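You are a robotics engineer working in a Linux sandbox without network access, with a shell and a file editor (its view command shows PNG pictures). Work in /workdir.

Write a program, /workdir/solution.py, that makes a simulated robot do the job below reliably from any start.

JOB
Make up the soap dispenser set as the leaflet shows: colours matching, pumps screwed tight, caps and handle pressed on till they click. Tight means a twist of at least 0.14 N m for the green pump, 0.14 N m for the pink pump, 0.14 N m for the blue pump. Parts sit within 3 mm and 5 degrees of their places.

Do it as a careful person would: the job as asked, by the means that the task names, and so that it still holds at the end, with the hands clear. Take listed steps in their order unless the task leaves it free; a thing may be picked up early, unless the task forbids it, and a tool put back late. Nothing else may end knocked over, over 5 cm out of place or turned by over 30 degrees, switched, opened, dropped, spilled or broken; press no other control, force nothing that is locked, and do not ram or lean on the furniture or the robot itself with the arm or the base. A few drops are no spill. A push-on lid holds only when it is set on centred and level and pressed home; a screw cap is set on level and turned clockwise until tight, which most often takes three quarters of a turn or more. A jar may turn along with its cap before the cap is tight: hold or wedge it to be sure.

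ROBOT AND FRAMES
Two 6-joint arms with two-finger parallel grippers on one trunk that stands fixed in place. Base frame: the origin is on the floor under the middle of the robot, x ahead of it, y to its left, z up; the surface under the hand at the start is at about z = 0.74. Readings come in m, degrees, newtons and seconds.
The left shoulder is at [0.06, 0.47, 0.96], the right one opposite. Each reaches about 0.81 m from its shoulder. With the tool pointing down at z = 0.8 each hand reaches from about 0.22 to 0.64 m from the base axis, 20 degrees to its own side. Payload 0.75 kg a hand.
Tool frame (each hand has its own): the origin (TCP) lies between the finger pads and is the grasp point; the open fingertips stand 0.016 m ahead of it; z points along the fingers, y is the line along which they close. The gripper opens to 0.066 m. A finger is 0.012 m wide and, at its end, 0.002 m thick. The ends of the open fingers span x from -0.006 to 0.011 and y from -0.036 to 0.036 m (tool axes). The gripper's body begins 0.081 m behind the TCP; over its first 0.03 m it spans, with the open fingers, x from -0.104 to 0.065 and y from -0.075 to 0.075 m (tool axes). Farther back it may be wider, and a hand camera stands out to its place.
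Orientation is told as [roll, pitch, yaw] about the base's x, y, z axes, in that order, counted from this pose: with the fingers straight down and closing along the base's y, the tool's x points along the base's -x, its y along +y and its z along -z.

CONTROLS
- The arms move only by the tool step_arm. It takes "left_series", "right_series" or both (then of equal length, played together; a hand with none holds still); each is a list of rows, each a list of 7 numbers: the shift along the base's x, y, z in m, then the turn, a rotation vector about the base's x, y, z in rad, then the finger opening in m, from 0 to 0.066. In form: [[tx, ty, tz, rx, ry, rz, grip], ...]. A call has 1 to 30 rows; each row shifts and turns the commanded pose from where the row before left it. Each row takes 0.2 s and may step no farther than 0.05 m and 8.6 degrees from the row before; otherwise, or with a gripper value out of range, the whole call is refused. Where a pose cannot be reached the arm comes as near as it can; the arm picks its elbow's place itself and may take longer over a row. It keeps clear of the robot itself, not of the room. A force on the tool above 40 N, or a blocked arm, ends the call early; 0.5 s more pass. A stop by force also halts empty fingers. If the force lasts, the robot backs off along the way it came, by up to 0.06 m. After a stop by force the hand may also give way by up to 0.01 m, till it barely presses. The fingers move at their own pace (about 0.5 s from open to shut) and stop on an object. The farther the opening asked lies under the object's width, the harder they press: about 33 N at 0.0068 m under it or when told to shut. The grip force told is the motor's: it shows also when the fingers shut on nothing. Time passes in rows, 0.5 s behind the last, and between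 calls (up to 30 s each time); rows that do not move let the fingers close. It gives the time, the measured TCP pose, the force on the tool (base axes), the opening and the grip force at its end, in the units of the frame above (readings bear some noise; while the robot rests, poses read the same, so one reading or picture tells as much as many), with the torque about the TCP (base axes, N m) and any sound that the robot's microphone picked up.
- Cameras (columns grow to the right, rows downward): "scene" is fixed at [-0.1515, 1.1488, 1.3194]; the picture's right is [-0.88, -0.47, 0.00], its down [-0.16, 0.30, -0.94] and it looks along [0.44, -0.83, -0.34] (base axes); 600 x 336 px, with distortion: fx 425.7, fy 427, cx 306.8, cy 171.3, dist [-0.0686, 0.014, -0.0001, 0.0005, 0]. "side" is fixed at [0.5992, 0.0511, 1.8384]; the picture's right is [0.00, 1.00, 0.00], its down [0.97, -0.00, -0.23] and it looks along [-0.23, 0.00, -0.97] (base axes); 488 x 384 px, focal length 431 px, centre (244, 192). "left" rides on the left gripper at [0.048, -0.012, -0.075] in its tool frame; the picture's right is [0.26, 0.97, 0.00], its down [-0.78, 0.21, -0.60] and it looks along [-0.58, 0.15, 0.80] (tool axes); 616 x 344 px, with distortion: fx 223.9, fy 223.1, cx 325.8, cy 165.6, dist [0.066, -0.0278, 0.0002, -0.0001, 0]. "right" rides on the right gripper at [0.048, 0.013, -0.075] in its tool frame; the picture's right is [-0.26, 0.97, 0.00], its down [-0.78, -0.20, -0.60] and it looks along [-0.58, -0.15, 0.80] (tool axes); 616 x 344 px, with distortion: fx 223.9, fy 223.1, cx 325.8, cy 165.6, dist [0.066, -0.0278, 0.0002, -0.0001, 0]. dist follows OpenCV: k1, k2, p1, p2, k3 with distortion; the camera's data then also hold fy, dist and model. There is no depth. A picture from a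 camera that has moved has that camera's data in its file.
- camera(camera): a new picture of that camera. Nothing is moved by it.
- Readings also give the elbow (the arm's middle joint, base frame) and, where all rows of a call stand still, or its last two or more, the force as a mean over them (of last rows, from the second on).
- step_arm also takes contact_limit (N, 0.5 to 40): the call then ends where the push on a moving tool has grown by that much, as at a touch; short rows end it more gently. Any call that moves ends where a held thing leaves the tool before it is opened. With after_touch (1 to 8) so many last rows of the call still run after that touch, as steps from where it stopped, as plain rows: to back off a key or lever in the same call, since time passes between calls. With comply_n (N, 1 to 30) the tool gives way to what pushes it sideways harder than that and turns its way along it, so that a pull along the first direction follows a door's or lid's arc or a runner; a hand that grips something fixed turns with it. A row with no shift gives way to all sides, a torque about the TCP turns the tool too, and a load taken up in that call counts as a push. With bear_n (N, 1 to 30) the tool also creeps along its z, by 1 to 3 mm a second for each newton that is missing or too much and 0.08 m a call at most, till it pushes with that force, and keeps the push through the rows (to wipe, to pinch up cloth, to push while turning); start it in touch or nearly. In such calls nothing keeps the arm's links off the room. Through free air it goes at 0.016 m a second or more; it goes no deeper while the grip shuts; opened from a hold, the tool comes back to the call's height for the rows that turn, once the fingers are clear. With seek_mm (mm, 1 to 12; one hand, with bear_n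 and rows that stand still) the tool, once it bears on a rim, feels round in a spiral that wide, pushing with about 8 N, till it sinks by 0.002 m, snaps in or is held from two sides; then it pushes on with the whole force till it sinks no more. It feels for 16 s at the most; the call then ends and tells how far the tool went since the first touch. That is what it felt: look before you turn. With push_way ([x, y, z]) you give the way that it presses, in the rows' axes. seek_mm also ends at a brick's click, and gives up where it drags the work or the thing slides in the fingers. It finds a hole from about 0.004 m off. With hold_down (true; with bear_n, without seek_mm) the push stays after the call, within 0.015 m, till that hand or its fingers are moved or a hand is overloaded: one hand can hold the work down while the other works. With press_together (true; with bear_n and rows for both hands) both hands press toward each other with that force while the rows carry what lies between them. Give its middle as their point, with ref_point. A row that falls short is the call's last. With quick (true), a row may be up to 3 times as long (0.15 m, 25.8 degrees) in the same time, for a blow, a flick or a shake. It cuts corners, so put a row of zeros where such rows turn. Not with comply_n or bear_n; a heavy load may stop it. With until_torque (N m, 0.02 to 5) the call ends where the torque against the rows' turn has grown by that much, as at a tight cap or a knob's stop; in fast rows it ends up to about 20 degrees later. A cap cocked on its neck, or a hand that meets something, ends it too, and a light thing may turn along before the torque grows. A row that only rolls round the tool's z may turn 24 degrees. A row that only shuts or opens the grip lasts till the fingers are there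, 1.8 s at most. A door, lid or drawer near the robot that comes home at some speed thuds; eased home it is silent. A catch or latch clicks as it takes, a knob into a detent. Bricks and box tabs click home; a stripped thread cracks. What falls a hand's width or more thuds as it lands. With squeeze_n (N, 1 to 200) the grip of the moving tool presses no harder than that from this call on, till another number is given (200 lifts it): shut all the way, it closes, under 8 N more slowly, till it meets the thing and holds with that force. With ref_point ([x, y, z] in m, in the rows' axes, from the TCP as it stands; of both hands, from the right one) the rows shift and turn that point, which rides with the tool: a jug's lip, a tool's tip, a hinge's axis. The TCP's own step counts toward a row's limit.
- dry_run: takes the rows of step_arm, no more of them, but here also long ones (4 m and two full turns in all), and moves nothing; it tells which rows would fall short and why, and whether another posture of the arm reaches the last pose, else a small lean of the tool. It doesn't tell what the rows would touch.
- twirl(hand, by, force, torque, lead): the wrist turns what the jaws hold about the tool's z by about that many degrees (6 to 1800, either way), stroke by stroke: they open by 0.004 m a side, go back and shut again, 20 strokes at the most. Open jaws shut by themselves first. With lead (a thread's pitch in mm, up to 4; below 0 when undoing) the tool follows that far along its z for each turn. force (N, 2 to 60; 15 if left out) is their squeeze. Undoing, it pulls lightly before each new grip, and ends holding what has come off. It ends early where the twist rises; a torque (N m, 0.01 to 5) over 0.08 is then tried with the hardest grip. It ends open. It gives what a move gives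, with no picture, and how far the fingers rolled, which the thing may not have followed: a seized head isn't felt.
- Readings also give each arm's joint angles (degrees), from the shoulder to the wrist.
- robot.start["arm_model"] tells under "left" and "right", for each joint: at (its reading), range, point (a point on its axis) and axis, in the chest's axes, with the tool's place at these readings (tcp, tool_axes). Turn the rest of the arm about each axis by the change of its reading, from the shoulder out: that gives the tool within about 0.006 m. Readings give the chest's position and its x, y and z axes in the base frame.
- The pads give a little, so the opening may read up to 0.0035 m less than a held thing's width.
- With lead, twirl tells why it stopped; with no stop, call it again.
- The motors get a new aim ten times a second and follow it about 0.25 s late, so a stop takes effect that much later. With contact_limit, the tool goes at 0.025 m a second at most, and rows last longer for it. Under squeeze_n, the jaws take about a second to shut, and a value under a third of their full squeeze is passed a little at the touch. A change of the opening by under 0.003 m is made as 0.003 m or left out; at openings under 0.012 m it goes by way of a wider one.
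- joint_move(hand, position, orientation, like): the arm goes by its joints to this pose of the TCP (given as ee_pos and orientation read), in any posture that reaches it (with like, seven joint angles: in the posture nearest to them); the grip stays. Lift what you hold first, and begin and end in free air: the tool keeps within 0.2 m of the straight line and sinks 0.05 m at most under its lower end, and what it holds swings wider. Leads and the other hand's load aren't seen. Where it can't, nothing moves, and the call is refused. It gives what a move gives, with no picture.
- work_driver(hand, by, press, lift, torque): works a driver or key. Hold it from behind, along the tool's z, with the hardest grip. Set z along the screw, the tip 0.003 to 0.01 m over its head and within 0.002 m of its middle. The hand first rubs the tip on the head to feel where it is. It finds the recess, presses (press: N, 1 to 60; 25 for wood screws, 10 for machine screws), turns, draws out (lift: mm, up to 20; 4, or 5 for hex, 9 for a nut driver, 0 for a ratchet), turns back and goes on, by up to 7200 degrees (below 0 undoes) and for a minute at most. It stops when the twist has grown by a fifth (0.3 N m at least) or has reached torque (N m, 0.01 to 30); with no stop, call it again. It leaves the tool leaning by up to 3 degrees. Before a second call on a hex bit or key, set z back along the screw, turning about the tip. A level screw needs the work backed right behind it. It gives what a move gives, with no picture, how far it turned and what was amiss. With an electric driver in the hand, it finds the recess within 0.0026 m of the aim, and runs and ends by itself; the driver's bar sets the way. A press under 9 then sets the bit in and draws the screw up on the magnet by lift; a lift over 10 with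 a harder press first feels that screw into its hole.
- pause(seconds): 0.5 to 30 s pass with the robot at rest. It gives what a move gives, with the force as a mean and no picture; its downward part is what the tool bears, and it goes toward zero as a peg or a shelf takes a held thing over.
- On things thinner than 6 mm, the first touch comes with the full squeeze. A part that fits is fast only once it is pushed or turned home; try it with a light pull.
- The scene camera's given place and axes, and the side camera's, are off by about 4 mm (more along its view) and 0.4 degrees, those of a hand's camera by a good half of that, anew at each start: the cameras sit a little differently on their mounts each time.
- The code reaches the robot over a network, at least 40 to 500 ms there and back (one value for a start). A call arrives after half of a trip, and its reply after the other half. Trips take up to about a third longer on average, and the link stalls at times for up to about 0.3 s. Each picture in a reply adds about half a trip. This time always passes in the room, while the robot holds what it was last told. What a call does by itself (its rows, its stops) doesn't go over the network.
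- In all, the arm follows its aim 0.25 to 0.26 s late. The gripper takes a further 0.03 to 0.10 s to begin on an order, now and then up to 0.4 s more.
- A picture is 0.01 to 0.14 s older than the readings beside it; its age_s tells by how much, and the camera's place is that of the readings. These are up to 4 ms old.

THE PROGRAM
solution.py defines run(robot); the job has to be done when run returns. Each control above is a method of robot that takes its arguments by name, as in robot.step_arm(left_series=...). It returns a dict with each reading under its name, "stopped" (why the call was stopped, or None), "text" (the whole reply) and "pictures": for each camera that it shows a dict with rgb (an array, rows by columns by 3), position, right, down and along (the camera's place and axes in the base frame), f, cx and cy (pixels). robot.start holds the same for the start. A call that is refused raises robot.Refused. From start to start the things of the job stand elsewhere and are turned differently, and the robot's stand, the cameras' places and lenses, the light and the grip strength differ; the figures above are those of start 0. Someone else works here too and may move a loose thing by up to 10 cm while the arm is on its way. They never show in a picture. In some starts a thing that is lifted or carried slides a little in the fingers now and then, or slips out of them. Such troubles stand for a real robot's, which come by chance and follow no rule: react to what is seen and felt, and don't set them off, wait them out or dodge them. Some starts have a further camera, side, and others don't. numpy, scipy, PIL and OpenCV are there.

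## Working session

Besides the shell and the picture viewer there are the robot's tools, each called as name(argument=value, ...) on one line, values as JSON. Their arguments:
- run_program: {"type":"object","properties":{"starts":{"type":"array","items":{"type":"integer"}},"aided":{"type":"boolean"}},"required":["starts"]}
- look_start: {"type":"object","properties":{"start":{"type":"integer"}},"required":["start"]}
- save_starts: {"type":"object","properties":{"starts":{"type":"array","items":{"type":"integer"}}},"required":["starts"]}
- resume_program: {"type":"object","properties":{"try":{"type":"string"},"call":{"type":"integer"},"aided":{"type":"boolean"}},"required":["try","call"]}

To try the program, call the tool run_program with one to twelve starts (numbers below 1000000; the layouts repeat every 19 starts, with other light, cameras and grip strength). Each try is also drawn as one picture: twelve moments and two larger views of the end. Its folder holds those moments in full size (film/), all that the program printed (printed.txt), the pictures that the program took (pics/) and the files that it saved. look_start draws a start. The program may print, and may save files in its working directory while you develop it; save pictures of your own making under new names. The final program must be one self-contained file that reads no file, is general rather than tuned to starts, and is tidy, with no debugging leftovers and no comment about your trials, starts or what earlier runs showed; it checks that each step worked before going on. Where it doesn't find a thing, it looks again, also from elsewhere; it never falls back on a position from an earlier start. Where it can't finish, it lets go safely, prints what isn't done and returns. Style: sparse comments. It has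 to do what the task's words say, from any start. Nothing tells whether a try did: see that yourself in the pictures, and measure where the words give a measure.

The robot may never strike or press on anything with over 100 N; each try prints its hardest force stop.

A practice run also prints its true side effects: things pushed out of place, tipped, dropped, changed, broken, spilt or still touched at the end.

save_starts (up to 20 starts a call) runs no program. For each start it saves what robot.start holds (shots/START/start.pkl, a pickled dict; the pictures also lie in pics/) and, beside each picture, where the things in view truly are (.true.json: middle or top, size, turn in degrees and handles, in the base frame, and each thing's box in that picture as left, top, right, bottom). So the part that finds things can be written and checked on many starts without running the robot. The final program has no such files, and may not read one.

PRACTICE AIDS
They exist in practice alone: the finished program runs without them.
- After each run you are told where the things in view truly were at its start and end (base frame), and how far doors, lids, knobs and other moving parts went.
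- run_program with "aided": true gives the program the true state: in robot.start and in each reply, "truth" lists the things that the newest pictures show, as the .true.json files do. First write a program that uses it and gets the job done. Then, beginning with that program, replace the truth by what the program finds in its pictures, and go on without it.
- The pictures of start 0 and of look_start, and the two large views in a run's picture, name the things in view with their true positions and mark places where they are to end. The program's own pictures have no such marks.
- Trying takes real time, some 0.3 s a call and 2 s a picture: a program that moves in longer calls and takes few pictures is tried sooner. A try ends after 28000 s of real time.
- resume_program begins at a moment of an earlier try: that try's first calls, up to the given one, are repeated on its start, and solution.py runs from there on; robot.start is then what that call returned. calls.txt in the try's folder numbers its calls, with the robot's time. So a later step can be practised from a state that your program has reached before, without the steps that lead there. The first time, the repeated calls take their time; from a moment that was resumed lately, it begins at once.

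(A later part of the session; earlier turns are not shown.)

```bash
cd /workdir; cat dev/p9z_steps.py
```

```text
# ---------------------------------------------------------------- the job

BOSS, STROKE = 31.5 * MM, 330 * DEG
LABEL_HALF, AZIMUTHS = 57 * DEG, np.arange(180) * 2 * DEG
# The ticket goes in leaning toward the robot, since the fingers find no room beside the bottles.
SLANTS = [pose(np.array([0.3, 0, 7.5]) * MM) @ turn(EY, -angle * DEG) for angle in (7, 9)]
# For each side that the ticket may lean or hang to: where shut fingers stop to right it, and their run-up (mm).
POKES = np.array([[(-5.3, 0, 40), (-7, 0, 0)], [(8.7, 27, 47), (6, 0, 0)], [(0, 34, 40), (0, 16, 0)], [(0, -34, 40), (0, -16, 0)]])


def on_boss(hand):
    return abs(hand.width - BOSS) < 3.5 * MM


class Job(Handler):
    """The steps of the leaflet. Each can be begun again after any Trouble."""

    def __init__(self, world):
        super().__init__(world)
        self.clicks = 0

    @property
    def clicked(self):
        """Whether a click has been heard in this step."""
        return self.world.link.clicks > self.clicks

    def bring(self, thing, poses):
        """Get a part over one of these poses, given in its seat's frame. Returns the hand and that pose."""
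        parent, seat = self.world.seat(thing)
        poses = [seat @ T for T in poses]
        goals = [parent.place() @ T for T in poses]
        self.empty_hands(thing)
        hand = thing.parent if thing.parent in self.world.hands else self.pick(thing, goals)
        dither = self.random.normal(0, 0.2 * MM * max(self.attempt - 1, 0), 3) * (1, 1, 0)
        return hand, pose(dither) @ self.carry(hand, thing, parent, poses)

    def off_seat(self, thing):
        """A part's pose in the frame of its seat."""
        parent, seat = self.world.seat(thing)
        return inv(parent.place() @ seat) @ thing.place()

    def is_set_in(self, thing):
        T = self.off_seat(thing)
        return thing.parent not in self.world.hands and norm(T[:3, 3] * (2, 1.5, 1)) < 0.012 and lean(T) < 20 * DEG

    def enter(self, hand, thing, T, point=np.zeros(3), touching=False):
        """Lower the held part past T, where a point of it may catch on a rim; if it does, rub till it slips in."""
        self.line(hand, self.tool_for(hand, thing, raised(T, -5 * MM)), 2.5 * MM, touching)
        for radius in (2.5 * MM, 4 * MM, 5.5 * MM, None):
            self.check_hold(hand)
            miss = apply(T, point) - apply(thing.place(), point)
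            dbg('enter', thing.name, -miss / MM, hand.reading('wrist_force'))  # DBG
            if miss[2] > 2.3 * MM or self.clicked:
                return
            if radius:
                hand.rub(apply(inv(hand.place()) @ thing.place(), point), np.r_[0.8 * miss[:2], -1.5 * MM], radius)
        self.back_off(hand, thing)

    def lower(self, hand, thing, T, slack):
        """Bring the held part on to T, or back off if it stays higher than the slack."""
        self.line(hand, self.tool_for(hand, thing, T), 2.5 * MM, True)
        self.check_hold(hand)
        dbg('lower', thing.name, (thing.place() - T)[:3, 3] / MM, hand.reading('wrist_force'))  # DBG
        if thing.place()[2, 3] - T[2, 3] > slack and not self.clicked:
            self.back_off(hand, thing)

    def back_off(self, hand, thing):
        hand.relax()
        self.withdraw(hand, max(0.8 * HOVER[thing.kind] - self.off_seat(thing)[2, 3], 0.012))
        raise Trouble(f"the {thing.name} does not go in")

    def confirm(self, thing, hands, proud=0.0):
        """See that a part stands on its seat, or about this far proud of it."""
        parent, seat = self.world.seat(thing)
        seat = raised(seat, proud) @ turn(EZ, heading(inv(parent.place()) @ thing.place()) * (thing.kind == "pump"))
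        self.stir()
        thing.put(parent, seat, spread((0.3, 0.3, 3), (1, 1, 0)))
        seen = self.look(*hands)
        height = (thing.place() - parent.place() @ seat)[2, 3]
        dbg('confirm', thing.name, seen[thing], round(height / MM, 1)); dbg_truth(self.world, thing, self.world.carrier)  # DBG
        thing.put(parent, raised(seat, np.clip(height, -proud, proud)), spread((0.1, 0.1, 0.3), (0.2, 0.2, 0)))
        return well_seen(seen, thing) and abs(height) < 2.5 * MM + proud

    def sits(self, thing, hand, proud=0.0):
        """Confirm a part, from two sides if need be."""
        if self.confirm(thing, [hand], proud):
            return True
        with suppress(Trouble):
            self.withdraw(hand, 0.03)
        self.watch(self.other(hand), apply(thing.place(), thing.skin))
        if self.confirm(thing, self.world.hands, proud):
            return True
        return thing.kind in ("pump", "cap") and self.right_bottle(thing, hand) and self.confirm(thing, self.world.hands, proud)

    def right_bottle(self, top, hand):
        """If the bottle under this pump or cap shows stuck askew in its hole, guide it back; tells whether it was."""
        bottle, home = self.world.bottles[top.colour], top.place()
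        carrier, seat = self.world.seat(bottle)
        starts = [raised(seat, 0.012) @ turn(T[:3, 0], 10 * DEG) for T in TURNS[::3]]
        seen = self.world.best_fit(bottle, self.shots, starts, spread((2, 2, 5), (3, 3, 0)))
        stuck = lean(bottle.place()) > 4 * DEG and well_seen({bottle: with_load(seen, bottle)}, bottle, 0.7)
        dbg('askew', stuck, with_load(seen, bottle), lean(bottle.place()) / DEG); dbg_truth(self.world, bottle)  # DBG
        if stuck:
            upright = self.within_reach(hand, self.across(hand, apply(home, EZ * 0.021)))
            askew = top.place() @ inv(home) @ upright
            self.visit(hand, pose(top.place()[:3, 2] * 0.04) @ askew, 0.056)
            self.line(hand, askew)
            hand.grip(0)
            self.line(hand, raised(upright, bottle.place()[2, 3] - (carrier.place() @ seat)[2, 3]), 2.5 * MM)
            self.line(hand, upright, 2.5 * MM)
            self.leave_boss(hand, 0.044)
        bottle.put(carrier, seat, spread((0.25, 0.25, 0.1), (0.2, 0.2, 0)))
        return stuck

    def across(self, hand, point):
        """Upright, with the pinch at this point and the jaws across the row of bottles."""
        return pose(point, facing(heading(self.world.carrier.place()) - hand.sign * 90 * DEG)) @ pose(-PINCH)

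    def insist(self, thing, hand, proud=0.0):
        """A part that is not seen in its place counts as loose again."""
        if not self.sits(thing, hand, proud):
            thing.attach(self.world.board)
            thing.loosen(spread(5, 8))
            if not well_seen(self.world.fit(self.shots), thing):
                self.missing[thing] = [thing.place()]
            raise Trouble(f"the {thing.name} is not in its place")

    def fit_bottle(self, bottle):
        hand, goal = self.bring(bottle, TURNS)
        self.align(hand, bottle, raised(goal, HOLE_DEPTH + 4 * MM), 0.9 * MM)
        self.enter(hand, bottle, raised(goal, HOLE_DEPTH - 6 * MM))
        self.lower(hand, bottle, raised(goal, -2 * MM), 9 * MM)
        self.release(hand, bottle, self.world.board, 0.03)
        self.insist(bottle, hand)

    def fit_pump(self, pump):
        bottle = self.world.bottles[pump.colour]
        if not self.is_set_in(pump):
            hand, goal = self.bring(pump, TURNS)
            self.align(hand, pump, raised(goal, 0.097), 3.5 * MM, EZ * -77 * MM)
            self.align(hand, pump, raised(goal, 0.036), 2.5 * MM)
            local = inv(bottle.place()) @ goal
            self.measure(hand, pump, 1, 2)
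            goal = bottle.place() @ local
            self.align(hand, pump, raised(goal, 0.017), 0.8 * MM)
            self.enter(hand, pump, raised(goal, 12.5 * MM))
            self.lower(hand, pump, raised(goal, -2 * MM), THREAD + 6 * MM)
            self.release(hand, pump, bottle, 0.055)
        hand = self.nearest(pump.place()[:3, 3])
        self.visit(hand, self.over_boss(hand, pump, -STROKE / 2, 0.042), 0.05)
        self.insist(pump, hand, THREAD)
        sweep = [np.r_[hand.q[:5], roll] for roll in HEADINGS]
        if self.clearance(hand, sweep, [], sinks=(0, -0.05)).min() < 0.06:
            self.park(self.other(hand))
        for angle in (STROKE, STROKE, 130 * DEG):
            self.turn_pump(hand, pump, -STROKE / 2, angle, 16)
            tight = angle < STROKE and self.tighten(hand, pump)
            self.leave_boss(hand, 0.011 if angle == STROKE else 0.044)
        if not self.sits(pump, hand) or not tight:
            raise Trouble(f"the {pump.name} is not tight")
        self.face_label(hand, pump)

    def over_boss(self, hand, pump, roll, height):
        """Upright, with the fingertips this high over the collar and the last joint at roll."""
        point = pump.place()[:3, 3] + EZ * (COLLAR + 5 * MM + height)
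        x, y, _ = point - hand.chain.shoulder
        yaw = np.arctan2(y, x) - roll - hand.belief.x[hand.joint_slots][5]
        return self.within_reach(hand, pose(point, facing(yaw)) @ pose(-PINCH))

    def turn_pump(self, hand, pump, roll, angle, newtons):
        """One stroke. The jaws hold the boss, so that the fingertips can bear on the collar below it."""
        hand.opening = 0.046
        if abs(roll - hand.q[5]) > 5 * DEG:
            hand.spin(roll - hand.q[5], 22 * DEG)
        for height in (1.5 * MM, 3.5 * MM, 0, 5.5 * MM):
            self.settle(hand, self.over_boss(hand, pump, roll, height + 1.5 * MM), 1.1 * MM, PINCH, 6)
            hand.grip(0)
            dbg('boss', hand.width, (apply(hand.place(), PINCH) - pump.place()[:3, 3]) / MM)  # DBG
            if on_boss(hand):
                break
            self.leave_boss(hand)
        else:
            raise Trouble(f"the {pump.name} could not be gripped")
        if newtons:
            hand.push(newtons)
        hand.spin(angle, 12 * DEG, True, force=-EZ * newtons)
        pump.local = pump.local @ turn(EZ, -angle)
        pump.local[2, 3] = max(PUMP_SEAT, pump.local[2, 3] - THREAD * abs(angle) / (720 * DEG))
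        dbg('turned', (apply(hand.place(), PINCH) - pump.place()[:3, 3]) / MM, hand.reading('wrist_force'), dbg_rel(self.world, pump))  # DBG

    def leave_boss(self, hand, rise=0.011):
        hand.relax()
        hand.grip(0.046)
        self.withdraw(hand, rise)

    def tighten(self, hand, pump):
        """Press the bottle down and cant it in its hole so that it sticks, and turn till the twist stops the hand."""
        carrier, upright, stops = self.world.carrier.place(), hand.q, 0
        homeward = carrier[:3, 1] * (1 if (inv(carrier) @ self.world.board.place())[1, 3] > 0 else -1)
        pivot = pose(apply(pump.parent.place(), EZ * HOLE_DEPTH / 2))
        for side in (homeward, -homeward):
            canted = hand.solve(pivot @ turn(np.cross(EZ, side), 2 * DEG) @ inv(pivot) @ hand.place(), 3 * DEG)
            if canted is not None and (canted[2] > 45 * DEG or side[1] * hand.sign > 0):
                break
        else:
            side, canted = hand.sign * carrier[:3, 1], upright
        force = 7 * side - 28 * EZ
        while stops < 2 and on_boss(hand) and hand.q[5] < STROKE / 2 - 25 * DEG:
            hand.push(28)
            hand.follow(np.linspace(hand.goal, np.r_[canted[:5], hand.goal[5]], 4)[1:], True, force=force)
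            hand.spin(min(60 * DEG, STROKE / 2 - hand.q[5]), 3 * DEG, True, force=force, rest=0, until_torque=0.25)
            stops += on_boss(hand) and "torque" in str(hand.link.read["stopped"])
            dbg('wedge', bool(hand.link.read["stopped"]), hand.q[5] // DEG, dbg_rel(self.world, pump))  # DBG
        pump.local = pump.local @ turn(EZ, upright[5] - hand.q[5])
        if on_boss(hand):
            hand.follow(np.linspace(hand.q, np.r_[upright[:5], hand.q[5]], 4), True)
        return stops > 0

    def label_votes(self, hand, pump, yaw):
        """Look at the bottle. For each azimuth: above zero where the label shows, below where the bare bottle does."""
        bottle, out = pump.parent, np.c_[np.cos(AZIMUTHS), np.sin(AZIMUTHS), 0 * AZIMUTHS]
        T = pose(pump.place()[:3, 3] + EZ * 0.07, facing(heading(bottle.place()) + yaw)) @ pose(EX * 0.06 - PINCH)
        self.visit(hand, self.within_reach(hand, T), OPEN)
        self.stir()
        self.look(hand)
        view, camera = self.shots[0].view, self.shots[0].camera
        points = apply(bottle.place(), out * 24.7 * MM + np.linspace(50, 70, 5)[:, None, None] * EZ * MM).reshape(-1, 3)
        toward = out[:, :2] @ unit(apply(inv(bottle.place()), camera[:3, 3])[:2]) > np.cos(45 * DEG)
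        toward &= out[:, 0] < -np.cos(71 * DEG)  # farther round, the next bottle tints the label
        white = np.clip((0.21 - sample(view.saturation, view.project(camera, points))) / 0.04, -1, 1)
        votes = white * self.visible(view, camera, points, self.world.placed())
        dbg('votes', ''.join('#+ -.'[int(np.clip(2.5 - 2.5 * v, 0, 4))] for v in (toward * votes.reshape(5, -1).mean(0))[40:141]))  # DBG
        return toward * votes.reshape(5, -1).mean(0)

    def face_label(self, hand, pump):
        """Look for an edge of the label from the front left and right, and turn the label to the front."""
        covers = np.abs(wrap(AZIMUTHS[:, None] - AZIMUTHS)) < LABEL_HALF
        for tolerance in (2, 2, 2.3, 2.6, 3, 3.5):
            score = np.zeros(len(AZIMUTHS))
            for side in (hand.sign, -hand.sign):
                score += covers @ self.label_votes(hand, pump, -side * 45 * DEG)
                odds = np.exp(score - score.max())
                middle = np.angle(odds * covers[odds.argmax()] @ np.exp(1j * AZIMUTHS))
                angle, doubt = wrap(middle - np.pi), np.sqrt(odds @ wrap(AZIMUTHS - middle) ** 2 / odds.sum())
                dbg('label', round(wrap(middle - np.pi) / DEG), round(doubt / DEG), dbg_rel(self.world, pump))  # DBG
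                if doubt < 6 * DEG < abs(angle):
                    break
            if abs(angle) < tolerance * DEG:
                return
            angle += 2 * np.pi * (angle < STROKE - 2 * np.pi)
            roll = np.clip(hand.q[5], -STROKE / 2 - min(angle, 0), STROKE / 2 - max(angle, 0))
            self.visit(hand, self.over_boss(hand, pump, roll, 0.042), 0.05)
            self.turn_pump(hand, pump, roll, angle, 0)
            self.leave_boss(hand, 0.044)
        print(f"The label of the {pump.parent.name} may not face the front.")

    def press(self, hand, forces):
        """Push down ever harder till the part clicks."""
        for newtons in forces:
            if not self.clicked and hand.reading("wrist_force")[2] < 32:
                hand.push(newtons)
                dbg('press', newtons, hand.place()[:3, 3] / MM, hand.reading('wrist_force'), hand.width)  # DBG

    def press_top(self, thing):
        """Press a part that stands in place home with the fingertips. Returns the hand."""
        top = apply(thing.place(), EZ * thing.skin[:, 2].max())
        hand = self.nearest(top)
        T = self.across(hand, top + EZ * 5 * MM)
        self.visit(hand, self.within_reach(hand, raised(T, 0.025)), thing.solids[0].radius)
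        self.settle(hand, self.within_reach(hand, raised(T, 5 * MM)), MM, PINCH)
        self.line(hand, raised(hand.place(), -8 * MM), 2.5 * MM)
        self.press(hand, (10, 17, 23, 28, 33, 38))
        hand.relax()
        self.withdraw(hand, 0.03)
        hand.grip(OPEN)
        return hand

    def snap_on(self, thing):
        """Press a part that has been set on home: in the grip, and failing that from above."""
        hand = thing.parent if thing.parent in self.world.hands else self.nearest(thing.place()[:3, 3])
        if self.held(hand):
            self.press(hand, (9, 16, 22) if abs(hand.place()[2, 1]) < 0.5 else ())
            self.release(hand, thing, self.world.board, 0.045)
        if not self.clicked:
            self.insist(thing, hand, 3.5 * MM)
            hand = self.press_top(thing)
        if not self.clicked:
            raise Trouble(f"the {thing.name} has not clicked home")
        if not self.sits(thing, hand, 1.5 * MM):
            print(f"The {thing.name} has clicked, but does not show well in its place.")

    def fit_cap(self, cap):
        if not self.clicked:
            hand, goal = self.bring(cap, TURNS)
            past_nozzle = pose(self.world.pumps[cap.colour].place()[:3, 0] * -2.3 * MM) @ goal
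            self.align(hand, cap, raised(past_nozzle, 0.037), 0.9 * MM)
            self.enter(hand, cap, raised(past_nozzle, 0.03))
            self.lower(hand, cap, raised(goal, 0.013), 7 * MM)
            self.enter(hand, cap, raised(goal, 7.3 * MM))
        self.snap_on(cap)

    def fit_ticket(self, ticket):
        if not self.is_set_in(ticket):
            self.slot_ticket(ticket)
        hand = self.nearest(ticket.place()[:3, 3])
        for _ in range(4):
            T = self.see_ticket(hand, ticket)
            if lean(T) < (2.2 + self.attempt) * DEG and T[2, 3] < 2.5 * MM:
                return
            self.poke_ticket(hand, *max(POKES, key=lambda poke: unit(poke[1]) @ (T[0, 2], T[2, 1], 0)))
        raise Trouble("the ticket does not stand straight")

    def slot_ticket(self, ticket):
        """One corner goes into the slot and on to its end; let go, the ticket then drops in."""
        hand, goal = self.bring(ticket, SLANTS)
        corner = leading_corner(inv(ticket.place()) @ hand.place())
        onward = self.world.carrier.place()[:3, :3] @ unit(corner)
        short = pose(-6 * MM * onward) @ goal
        self.align(hand, ticket, pose((-2 * MM, 0, 0.026)) @ short, np.array([2, 4]) * MM, corner)
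        self.align(hand, ticket, raised(short, 10 * MM), np.array([0.7, 3]) * MM, corner)
        self.enter(hand, ticket, raised(short, 6 * MM), corner)
        for _ in range(3):
            sink = apply(self.off_seat(ticket), corner)[2] - SLANTS[0][2, 3]
            self.line(hand, pose(8 * MM * onward - sink * EZ) @ hand.place(), 2.5 * MM)
            self.measure(hand, ticket, 0.7, 3)
            near, far = apply(self.off_seat(ticket), [corner, -corner])
            dbg('corners', near / MM, far / MM, hand.reading('wrist_force'))  # DBG
            if near[2] > SLOT_DEPTH - 2.5 * MM or abs(near[0]) > 3.5 * MM or abs(far[0]) > 5 * MM:
                self.back_off(hand, ticket)
            if abs(far[1]) < 36 * MM:
                break
        ticket.attach(self.world.board)
        hand.grip(7 * MM)
        self.line(hand, pose(goal[:3, 2] * (0.03, 0, 0.03)) @ hand.place())
        ticket.put(*self.world.seat(ticket), np.zeros(6))

    def at_slot(self, point):
        """The pinch at a point given in millimetres from the ticket's seat, with the hand leaning away from the caps."""
        carrier, seat = self.world.seat(self.world.ticket)
        return carrier.place() @ seat @ pose(np.array(point) * MM, facing(0, 25 * DEG)) @ pose(-PINCH)

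    def see_ticket(self, hand, ticket):
        """The ticket's pose in the frame of its seat: standing in the slot, or hanging on either end of it."""
        carrier, seat = self.world.seat(ticket)
        self.visit(hand, self.at_slot((-14, 0, 75)), OPEN)
        self.stir()
        ticket.attach(carrier)
        starts = [raised(seat, abs(side) * 7 * MM) @ turn(EX, side * 12 * DEG) for side in (0, 1, -1)]
        seen = self.world.best_fit(ticket, [self.world.shoot(hand)], starts, spread((0.3, 1.5, 0.4), (3, 4, 0.3)))
        dbg('ticket', seen[ticket], self.off_seat(ticket)[:3, 3] / MM, self.off_seat(ticket)[:2, 2] / DEG); dbg_truth(self.world, ticket)  # DBG
        if not well_seen(seen, ticket):
            self.lose(ticket)
            raise Trouble("the ticket is not in its slot")
        return self.off_seat(ticket) @ turn(EY, DEG)  # its top edge shows a little nearer than it is

    def poke_ticket(self, hand, stop, run_up):
        start = self.at_slot(stop + run_up)
        hand.grip(MM)
        self.visit(hand, raised(start, 0.025))
        self.settle(hand, start, MM, PINCH)
        self.line(hand, self.at_slot(stop), 1.5 * MM)
        self.line(hand, start, 3 * MM)
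        self.withdraw(hand, 0.02)

    def fit_handle(self, handle):
        if not self.clicked:
            hand, goal = self.bring(handle, TURNS[::12])
            self.align(hand, handle, raised(goal, HOLE_DEPTH + 4 * MM), 0.8 * MM)
            self.enter(hand, handle, raised(goal, HOLE_DEPTH - 2 * MM))
            self.lower(hand, handle, raised(goal, 2 * MM), 8 * MM)
        self.snap_on(handle)

    def persist(self, step, thing):
        """Try a step again after trouble; every third time with a new grasp, unless the part would fall flat."""
        self.clicks, troubles = self.world.link.clicks, []
        for self.attempt in range(9):
            try:
                for hand in self.world.hands:
                    self.check_hold(hand)
                self.find_missing()
                if self.attempt % 3 == 0 and not self.clicked:
                    self.empty_hands(self.world.ticket)
                return step(thing)
            except Trouble as trouble:
                dbg('TROUBLE', self.world.link.calls, trouble)  # DBG
                troubles.append(trouble)
            if sum(isinstance(trouble, NotFound) for trouble in troubles) > 2:
                break
        raise troubles[-1]

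    def inspect(self, parts):
        """Look the set over from two sides; returns the parts that do not show in their places."""
        for hand in self.world.hands:
            self.watch(hand, np.vstack([apply(part.place(), part.skin[::4]) for part in parts]))
        self.stir()
        seen = self.world.fit([self.world.shoot(hand) for hand in self.world.hands])
        stacks = {part: with_load(seen, part) for part in parts}
        return [part for part in parts if stacks[part][0] > 48 and not well_seen(stacks, part, 0.4)]

    def empty_hands(self, keep=None):
        for hand in self.world.hands:
            thing = self.held(hand)
            if thing in (None, keep):
                continue
            for stand in self.stands(thing)[:6]:
                with suppress(Trouble):
                    if self.held(hand):
                        self.set_down(hand, thing, stand)
            if self.held(hand):
                self.put_away(hand, thing)

    def clear_hands(self):
        """Put down what is held, and draw both hands back."""
        for hand in self.world.hands:
            try:
                self.empty_hands()
                self.park(hand)
            except Trouble as trouble:
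                print(f"Not parked: {trouble}.")


def run(robot):
    world = World(Link(robot))
    job = Job(world)
    steps = ([(job.fit_bottle, bottle) for bottle in world.bottles.values()]
             + [(job.fit_pump, pump) for pump in world.pumps.values()]
             + [(job.fit_cap, cap) for cap in world.caps.values()]
             + [(job.fit_ticket, world.ticket), (job.fit_handle, world.handle)])
    parts = [thing for _, thing in steps]
    try:
        job.survey()
        while steps:
            dbg_save(job, steps[0][1].name)  # DBG
            job.persist(*steps[0])
            del steps[0]
        amiss = ", ".join(thing.name for thing in job.inspect(parts))
        print(f"Not seen in place at the end: {amiss}." if amiss else "The set is made up.")
    except Exception as trouble:
        if not isinstance(trouble, Trouble): import traceback; dbg('TROUBLE', traceback.format_exc())  # DBG
        print(f"Stopped: {trouble}. Not done: {', '.join(thing.name for _, thing in steps) or 'the last look'}.")
    job.clear_hands()
```

```bash
cd /workdir; cat dev/p6_world.py
```

```text
# ---------------------------------------------------------------- what is where


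class Belief:
    """One Gaussian over the arms' errors and the poses of all things."""

    def __init__(self):
        self.x, self.P = np.zeros(0), np.zeros((0, 0))

    def reserve(self, deviations):
        slots = slice(len(self.x), len(self.x) + 6)
        self.x, self.P = np.pad(self.x, (0, 6)), np.pad(self.P, (0, 6))
        self.P[slots, slots] = np.diag(np.square(deviations))
        return slots


class Thing:
    """A rigid body that rides on a parent: the board, another part or a hand."""

    def __init__(self, belief, kind, solids, colour=None):
        self.belief, self.kind, self.solids, self.colour = belief, kind, solids, colour
        self.name = f"{colour} {kind}" if colour in COLOURS else kind
        self.slots = belief.reserve(np.zeros(6))
        self.parent = self.local = None
        self.typical = {"ticket": 0.7, "handle": 0.8}.get(kind, 0.9)  # the share of its outline that a picture bears out
        self.skin = np.vstack([apply(solid.place, solid.skin()) for solid in solids])

    @property
    def known(self):
        return self.local is not None and (not isinstance(self.parent, Thing) or self.parent.known)

    def rides_on(self, other):
        return self is other or isinstance(self.parent, Thing) and self.parent.rides_on(other)

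    def place(self, postures=None):
        T = self.local @ small(self.belief.x[self.slots])
        return self.parent.place(postures) @ T if self.parent else T

    def motion(self, postures=None):
        """How the body moves, as a twist in the base frame, with each number of the belief."""
        S = self.parent.motion(postures) if self.parent else np.zeros((6, len(self.belief.x)))
        S[:, self.slots] = adjoint(self.place(postures))
        return S

    def put(self, parent, local, deviations, about=None):
        self.parent, self.local = parent, local
        self.belief.x[self.slots] = self.belief.P[self.slots] = self.belief.P[:, self.slots] = 0
        self.loosen(deviations, about)

    def forget(self):
        self.put(None, None, np.zeros(6))

    def loosen(self, deviations, about=None):
        A = np.eye(6) if about is None else adjoint(inv(self.place()) @ about)
        self.belief.P[self.slots, self.slots] += A * np.square(deviations) @ A.T

    def attach(self, parent):
        """Ride on another parent from now on, without moving."""
        T, F = self.place(), np.eye(len(self.belief.x))
        F[self.slots] = adjoint(inv(T)) @ (self.motion() - parent.motion())
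        self.belief.P = F @ self.belief.P @ F.T
        self.belief.x[self.slots] = 0
        self.parent, self.local = parent, inv(parent.place()) @ T


class Hand(Arm):
    """An arm whose true pose differs from its readings by joint, base and tool errors."""

    def __init__(self, link, side, belief):
        super().__init__(link, side)
        self.belief, self.sign = belief, 1 if side == "left" else -1
        self.joint_slots = belief.reserve(np.array([0.8, 0.6, 0.6, 2.0, 2.0, 2.2]) * DEG)
        self.base_slots = belief.reserve(spread((3, 3, 1.5), (0.3, 0.4, 0)))
        self.tool_slots = belief.reserve(spread((0.5, 0.5, 0.7), (0.12, 0.12, 0)))
        view = View(link.read["pictures"][side])
        self.nominal = inv(self.chain.forward(self.q)) @ view.told
        fits = [fit_mount(view, self.nominal, self.width, 4 * MM * way) for way in np.r_[[0 * EX], np.eye(3), -np.eye(3)]]
        self.mount = max(fits, key=lambda fit: fit[1])[0]
        for piece in finger_pieces(self.width):
            view.blank(view.clear, self.mount, piece)
        self.open_view, self.tint = view, BOARD_TINT

    def base(self):
        return pose(self.chain.shoulder) @ small(self.belief.x[self.base_slots]) @ pose(-self.chain.shoulder)

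    def place_at(self, q):
        x = self.belief.x
        return self.base() @ self.chain.forward(q + x[self.joint_slots]) @ small(x[self.tool_slots])

    def place(self, postures=None):
        return self.place_at(postures[self.side] if postures else self.q)

    def motion(self, postures=None):
        q = postures[self.side] if postures else self.q
        T, S = self.place_at(q), np.zeros((6, len(self.belief.x)))
        S[:, self.joint_slots] = adjoint(pose(T[:3, 3])) @ self.chain.jacobian(q + self.belief.x[self.joint_slots])
        S[:, self.base_slots] = adjoint(pose(self.chain.shoulder))
        S[:, self.tool_slots] = adjoint(T)
        return S

    def solve(self, T, spare=0.0):
        """The joint readings at which the tool truly is at T, with spare room to the limits; or None."""
        x = self.belief.x
        q = self.chain.inverse(inv(self.base()) @ T @ inv(small(x[self.tool_slots])), -5 * DEG)
        if q is None:
            return None
        q = q - x[self.joint_slots]
        room = min((q - self.chain.low).min(), (self.chain.high - q).min(), q[4] - 8 * DEG, q[2] - self.chain.crook - 6 * DEG)
        return q if room > spare + 0.5 * DEG else None

    def balls(self, q, points=np.zeros((0, 3))):
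        """Palm, forearm and further points in tool axes as x, y, z, radius."""
        _, elbow, wrist, _ = self.chain.frames(q)
        return np.vstack([np.c_[apply(self.place_at(q), np.r_[PALM[:, :3], points]), np.pad(PALM[:, 3], (0, len(points)))],
                          np.c_[np.linspace(wrist, elbow, 7), np.full(7, 0.045)]])


class Shot:
    """A picture from a hand's camera and both arms' postures at that time."""

    def __init__(self, hand, picture, hands):
        self.hand, self.view = hand, View(picture, hand.tint)
        self.postures = {other.side: other.q for other in hands}
        self.number = hand.link.calls  # DBG
        q = hand.q
        J = hand.chain.jacobian(q) * spread(1, 0.2)[:, None] ** -1
        miss = between(hand.chain.forward(q), self.view.told @ inv(hand.nominal)) / spread(1, 0.2)
        self.postures[hand.side] = q + np.linalg.solve(J.T @ J + np.eye(6) / DEG ** 2, J.T @ miss)
        camera, other = self.camera, hands[hands[0] is hand]
        own, bodies = ([apply(arm.place(self.postures), piece) for piece in finger_pieces(arm.width)] for arm in (hand, other))
        bodies += [centre + 1.2 * radius * np.r_[np.eye(3), -np.eye(3)] for *centre, radius in other.balls(other.q)]
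        self.view.hide(camera, own + [points for points in bodies if apply(inv(camera), points)[:, 2].min() > 0.01])

    @property
    def camera(self):
        return self.hand.place(self.postures) @ self.hand.mount


class World:
    """Keeps the belief in step with the pictures by fitting the things' outlines."""

    def __init__(self, link):
        self.link, self.belief = link, Belief()
        self.hands = [Hand(link, side, self.belief) for side in ("left", "right")]
        self.board = Thing(self.belief, "board", board_solids())
        self.carrier = Thing(self.belief, "carrier", carrier_solids(), "wood")
        self.ticket = Thing(self.belief, "ticket", ticket_solids(), "ticket")
        self.handle = Thing(self.belief, "handle", handle_solids(), "wood")
        self.bottles, self.pumps, self.caps = (
            {colour: Thing(self.belief, kind, solids(colour), colour) for colour in COLOURS}
            for kind, solids in (("bottle", bottle_solids), ("pump", pump_solids), ("cap", cap_solids)))
        self.things = [self.board, self.carrier, self.ticket, self.handle,
                       *self.bottles.values(), *self.pumps.values(), *self.caps.values()]

    def placed(self, postures=None):
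        places = [(thing, thing.place(postures)) for thing in self.things if thing.known]
        return [(thing, solid, T @ solid.place) for thing, T in places for solid in thing.solids] + [(self.board, PLINTH, PLINTH.place)]

    def seat(self, thing):
        """What a part sits on in the finished set, and where."""
        if thing.kind == "pump":
            return self.bottles[thing.colour], pose(EZ * PUMP_SEAT)
        if thing.kind == "cap":
            return self.pumps[thing.colour], pose(EZ * COLLAR)
        return self.carrier, pose((SLOT_X * (thing is self.ticket), HOLE_Y.get(thing.colour, 0) * MM, FLOOR))

    def shoot(self, hand):
        return Shot(hand, self.link.call("camera", camera=hand.side)["pictures"][hand.side], self.hands)

    def match(self, shot, trust):
        """Outline misses in pixels, their slopes over the belief, search spans, weights and owners."""
        camera, placed = shot.camera, self.placed(shot.postures)
        edges = Edges(shot.view, camera, placed)
        owners = np.array([self.things.index(thing) for thing, _, _ in placed])[edges.solid]
        pull = np.c_[edges.normal, np.cross(edges.point, edges.normal)] / norm(edges.point - camera[:3, 3])[:, None]
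        eye_motion = shot.hand.motion(shot.postures)
        J = -pull @ eye_motion
        for index in np.unique(owners):
            J[owners == index] += pull[owners == index] @ self.things[index].motion(shot.postures)
        doubt = np.sqrt(np.abs((J @ self.belief.P * J).sum(1))) * shot.view.focal[0]
        span = 2.5 + trust * np.minimum(3 * doubt + 1, 26)
        edges.measure(shot.view, camera, span)
        jitter = -pull @ np.c_[eye_motion[:, shot.hand.joint_slots] * 0.05 * DEG, np.eye(6, 3) * 0.2 * MM]
        weight = edges.found / (1 + np.bincount(edges.solid, minlength=1)[edges.solid] / 15)
        scale = 1 / edges.per_pixel
        return edges.shift * scale, np.c_[J, jitter] * scale[:, None], span, weight, owners

    def fit(self, shots, trusts=(1, 0.6, 0.3, 0.1, 0), head_start=0.0):
        """Update the belief. Returns for each thing how many outline points were due and how many were met."""
        belief, prior, n = self.belief, self.belief.x, len(self.belief.x)
        belief.x = prior + head_start
        for trust in trusts:
            matches = [self.match(shot, trust) for shot in shots]
            left = [miss for miss, *_ in matches]
            for tight in (0.8, 0.5, 0.3, 0.3):
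                H, b, jitters = np.zeros((n, n)), np.zeros(n), []
                for (miss, J, span, weight, _), rest in zip(matches, left):
                    weighted = J.T * (weight / (0.2 * span) ** 2 / (1 + (rest / (tight * span)) ** 2) ** 2)
                    A, g = weighted @ J, weighted @ miss
                    jitter = np.linalg.solve(A[n:, n:] + np.eye(9), np.c_[A[n:, :n], g[n:]])
                    H += A[:n, :n] - A[:n, n:] @ jitter[:, :n]
                    b += g[:n] - A[:n, n:] @ jitter[:, n]
                    jitters.append(jitter)
                P = np.linalg.solve(np.eye(n) + belief.P @ H, belief.P)
                step = prior + P @ (b + H @ (belief.x - prior)) - belief.x
                left = [miss - J @ np.r_[step, jitter[:, n] - jitter[:, :n] @ step]
                        for (miss, J, *_), jitter in zip(matches, jitters)]
            belief.x = belief.x + step
        belief.P = (P + P.T) / 2
        owners = np.hstack([match[4] for match in matches])
        met = np.hstack([(match[3] > 0) & (np.abs(rest) < 1.2) for match, rest in zip(matches, left)])
        seen = {thing: (np.sum(owners == index), np.sum(met[owners == index])) for index, thing in enumerate(self.things)}
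        dbg_fit(self, shots, seen)  # DBG
        return seen

    def best_fit(self, thing, shots, starts, deviations, about=None):
        """Fit from several poses of a thing on its parent, and keep the one that the pictures bear out best."""
        belief, kept, results = self.belief, (self.belief.x, self.belief.P), []
        for local in starts:
            belief.x, belief.P = map(np.copy, kept)
            thing.put(thing.parent, local, deviations, about)
            seen = self.fit(shots, (1, 1, 0.6, 0.3, 0.1, 0))
            results.append((seen[thing][1] / (seen[thing][0] + 10), seen, local, belief.x, belief.P))
        _, seen, thing.local, belief.x, belief.P = max(results, key=lambda result: result[0])
        return seen

    def find_board(self, shots):
        """Slide a plan of the grey board with its wooden fittings over a plan made from the pictures."""
        cell = 0.006
        grid = np.mgrid[0:1:cell, -0.95:0.95:cell, 0.76:0.77:1][..., 0].transpose(1, 2, 0)
        plan = np.zeros(grid.shape[:2], np.float32)
        for shot in shots:
            view = shot.view
            grey = (view.saturation < 0.2) & (view.light > 0.45 * np.median(view.light[view.clear > 0]))
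            plan += sample((view.masks["wood"] - grey) * view.clear, view.project(shot.camera, grid))
        plan = np.clip(plan, -2, 2)
        patch = np.mgrid[-0.18:0.33:cell, -0.53:0.53:cell, 0:1][..., 0].transpose(1, 2, 0)
        board, *fittings = [solid for solid in self.board.solids + self.carrier.solids if solid.stuff != "hole"]
        best = (-np.inf, None)
        for yaw in np.arange(-30, 31, 1.5) * DEG:
            local = (patch @ about_z(yaw))[..., :2]
            outside = [(np.abs(local - solid.place[:2, 3]) - solid.half[:2]).max(-1) for solid in [board] + fittings]
            nearest = np.min(outside[1:], 0)
            wood = np.minimum(-outside[0], nearest)
            template = np.where(wood < 0, outside[0] < 0.04, np.where(wood < 0.04, -1, -0.2))
            score = cv2.matchTemplate(plan, np.float32(template), cv2.TM_CCORR)
            i, j = np.unravel_index(score.argmax(), score.shape)
            if score[i, j] > best[0]:
                best = score[i, j], pose([*(grid[i, j] - patch[0, 0])[:2], 0.749], about_z(yaw))
        return best[1]

    def shows_board(self, shots):
        """Whether each of the pictures shows the board where it is believed to be."""
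        matches = [self.match(shot, 0.3) for shot in shots]
        found = [weight[owners == self.things.index(self.board)] > 0 for *_, weight, owners in matches]
        dbg('shows_board', [(len(points), int(points.sum())) for points in found])  # DBG
        return all(points.sum() > 0.5 * len(points) - 10 for points in found)

    def fit_board(self, shots):
        """Fit from where these pictures show the board, however far off that is; tells whether they bear it out."""
        head_start = np.zeros_like(self.belief.x)
        head_start[self.board.slots] = between(pose(), inv(self.board.place()) @ self.find_board(shots))
        due, met = self.fit(shots, (1, 1, 0.8, 0.6, 0.45, 0.3, 0.2, 0.1, 0), head_start)[self.board]
        dbg('fit_board', due, met)  # DBG
        return met > max(0.55 * due, 40)

    def refind_board(self, shots):
        """Find the board anew; if that fails, the belief stays as it was."""
        kept = self.belief.x, self.belief.P.copy()
        self.board.loosen(spread((60, 60, 0), (0, 0, 8)))
        if self.fit_board(shots) and self.shows_board(shots):
            return True
        self.belief.x, self.belief.P = kept
        return False

    def search(self, thing, shots):
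        """Resting poses on the board or the table, best first, that put the thing on its colour in the pictures."""
        board, maps = self.board.place(), []
        for shot in shots:
            view, camera = shot.view, shot.camera
            bare = np.median(view.light[(view.saturation < 0.2) & (view.clear > 0)])
            label = (view.saturation < 0.3) & (view.light > 1.2 * bare)
            any_part = np.max([label] + [view.masks[colour] for colour in (thing.colour, *COLOURS)], 0)
            evidence = (view.masks[thing.colour] + any_part - 1) * view.clear
            for _, solid, T in self.placed(shot.postures):
                beside = np.ones_like(evidence)
                view.blank(beside, camera, apply(T, solid.skin()), 6)
                if solid.stuff == thing.colour:
                    evidence *= beside
                elif solid.stuff == "wood":
                    evidence = np.maximum(evidence, evidence * beside)
                elif solid.stuff == "board" and thing.colour == "wood":
                    evidence *= 1 - beside
            maps.append((evidence, view, camera))

        def votes(points):
            return np.array([sample(evidence, view.project(camera, apply(board, points))) for evidence, view, camera in maps])

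        inner = np.vstack([apply(solid.place, solid.skin() * 0.85) for solid in thing.solids if solid.stuff == thing.colour])
        inner = inner[::len(inner) // 40 * 2 + 1]
        spots = np.mgrid[-0.16:0.34:0.005, -0.66:0.66:0.005, 0:1].reshape(3, -1).T
        spots[:, 2] = -9 * MM * (self.board.solids[0].distance(spots - self.board.solids[0].place[:3, 3]) > MM)
        results = []
        for rest, headings in RESTS[thing.kind]:
            middle, found = apply(rest, inner).mean(0), []
            centred = votes(spots + EZ * middle[2])
            near = spots[(centred.max(0) > 0.5) & (centred.sum(0) > -0.5)]
            for yaw in headings if len(near) else []:
                T = turn(EZ, yaw) @ pose(-middle * (1, 1, 0)) @ rest
                cast_votes = votes(near[:, None] + apply(T, inner))
                score = cast_votes.mean(2).sum(0) / (np.abs(cast_votes).mean(2).sum(0) + 0.4)
                score *= np.sqrt(np.maximum(cast_votes.max(0), 0).mean(1))
                found.append((score.max(), pose(near[score.argmax()]) @ T))
            results += sorted(found, key=lambda entry: -entry[0])[:4]
        dbg('search', thing.name, [(round(float(s), 2), *(T[:3, 3] / MM).round().tolist(), round(lean(T) / DEG)) for s, T in results[:3]])  # DBG
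        return [T for score, T in results if score > max(0.25, 0.75 * max(score for score, _ in results))]

    def locate(self, thing, shots, guesses=()):
        """Find a loose part anew in these pictures, at rest or at a guessed pose; tells whether that worked."""
        belief, best = self.belief, (0, None)
        thing.forget()
        kept = belief.P
        for T in self.search(thing, shots) + [inv(self.board.place()) @ T for T in guesses]:
            belief.P = np.zeros_like(kept)
            self.lay(thing, T, 6)
            due, met = self.fit(shots)[thing]
            merit = met / (due + 10) + 0.04 * (lean(T) < 20 * DEG)
            if merit > max(0.6 * thing.typical, best[0]):
                best = merit, inv(self.board.place()) @ thing.place()
        belief.P = kept
        thing.forget()
        if best[0]:
            self.lay(thing, best[1], 3)
        return thing.known

    def lay(self, thing, T, doubt):
        """Take a part to lie loose at T, give or take some millimetres."""
        thing.put(self.board, T, spread(0.1, 0.1))
        turned = thing.kind not in ROUND or abs(T[2, 2]) < 0.9
        propped = apply(T, thing.skin)[:, 2].min() > 3 * MM or thing.kind == "pump"
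        deviations = doubt * spread((1, 1, 0.05 + 0.5 * propped), (0.5 * propped, 0.5 * propped, 1.5 * turned))
        thing.loosen(deviations, pose(apply(thing.place(), thing.skin.mean(0))))

    def take_stock(self, shots):
        """Find the board and what stands in its fittings; tells whether the pictures bear it out."""
        by_hand = {hand: list(own) for hand, own in itertools.groupby(shots, lambda shot: shot.hand)}
        for (hand, own), _ in itertools.product(by_hand.items(), range(2)):
            hand.tint = np.median([shot.view.neutral_tint() for shot in own], 0)
            for shot in own:
                shot.view.balance(hand.tint)
        self.board.put(None, self.find_board(shots), spread((60, 60, 2), (0.05, 0.05, 8)))
        self.carrier.put(self.board, pose(), spread((1, 1, 0), (0, 0, 0.5)))
        self.ticket.put(self.board, pose(np.r_[TICKET_STAND, 0] * MM), spread((0.5, 2, 0.1), (0.1, 1, 1)))
        self.handle.put(self.board, pose(np.r_[HANDLE_STAND, 0] * MM), spread((0.5, 0.5, 0.1), (0.1, 1, 0.2)))
        fitted = [self.fit_board(own) for own in by_hand.values()]
        seats = [np.array([RACK_X, y, RACK_TOP]) * MM for y in RACK_Y]
        for colour, pump in self.pumps.items():
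            collars = [apply(self.board.place(), seat + pump.skin[:16] * 0.8) for seat in seats]
            votes = sum(sample(shot.view.masks[colour], shot.view.project(shot.camera, collars)).mean(1) for shot in shots)
            pump.put(self.board, pose(seats[votes.argmax()]), spread((1.5, 1.5, 0.3), 0.3))
        return all(fitted) and self.shows_board(shots)
```

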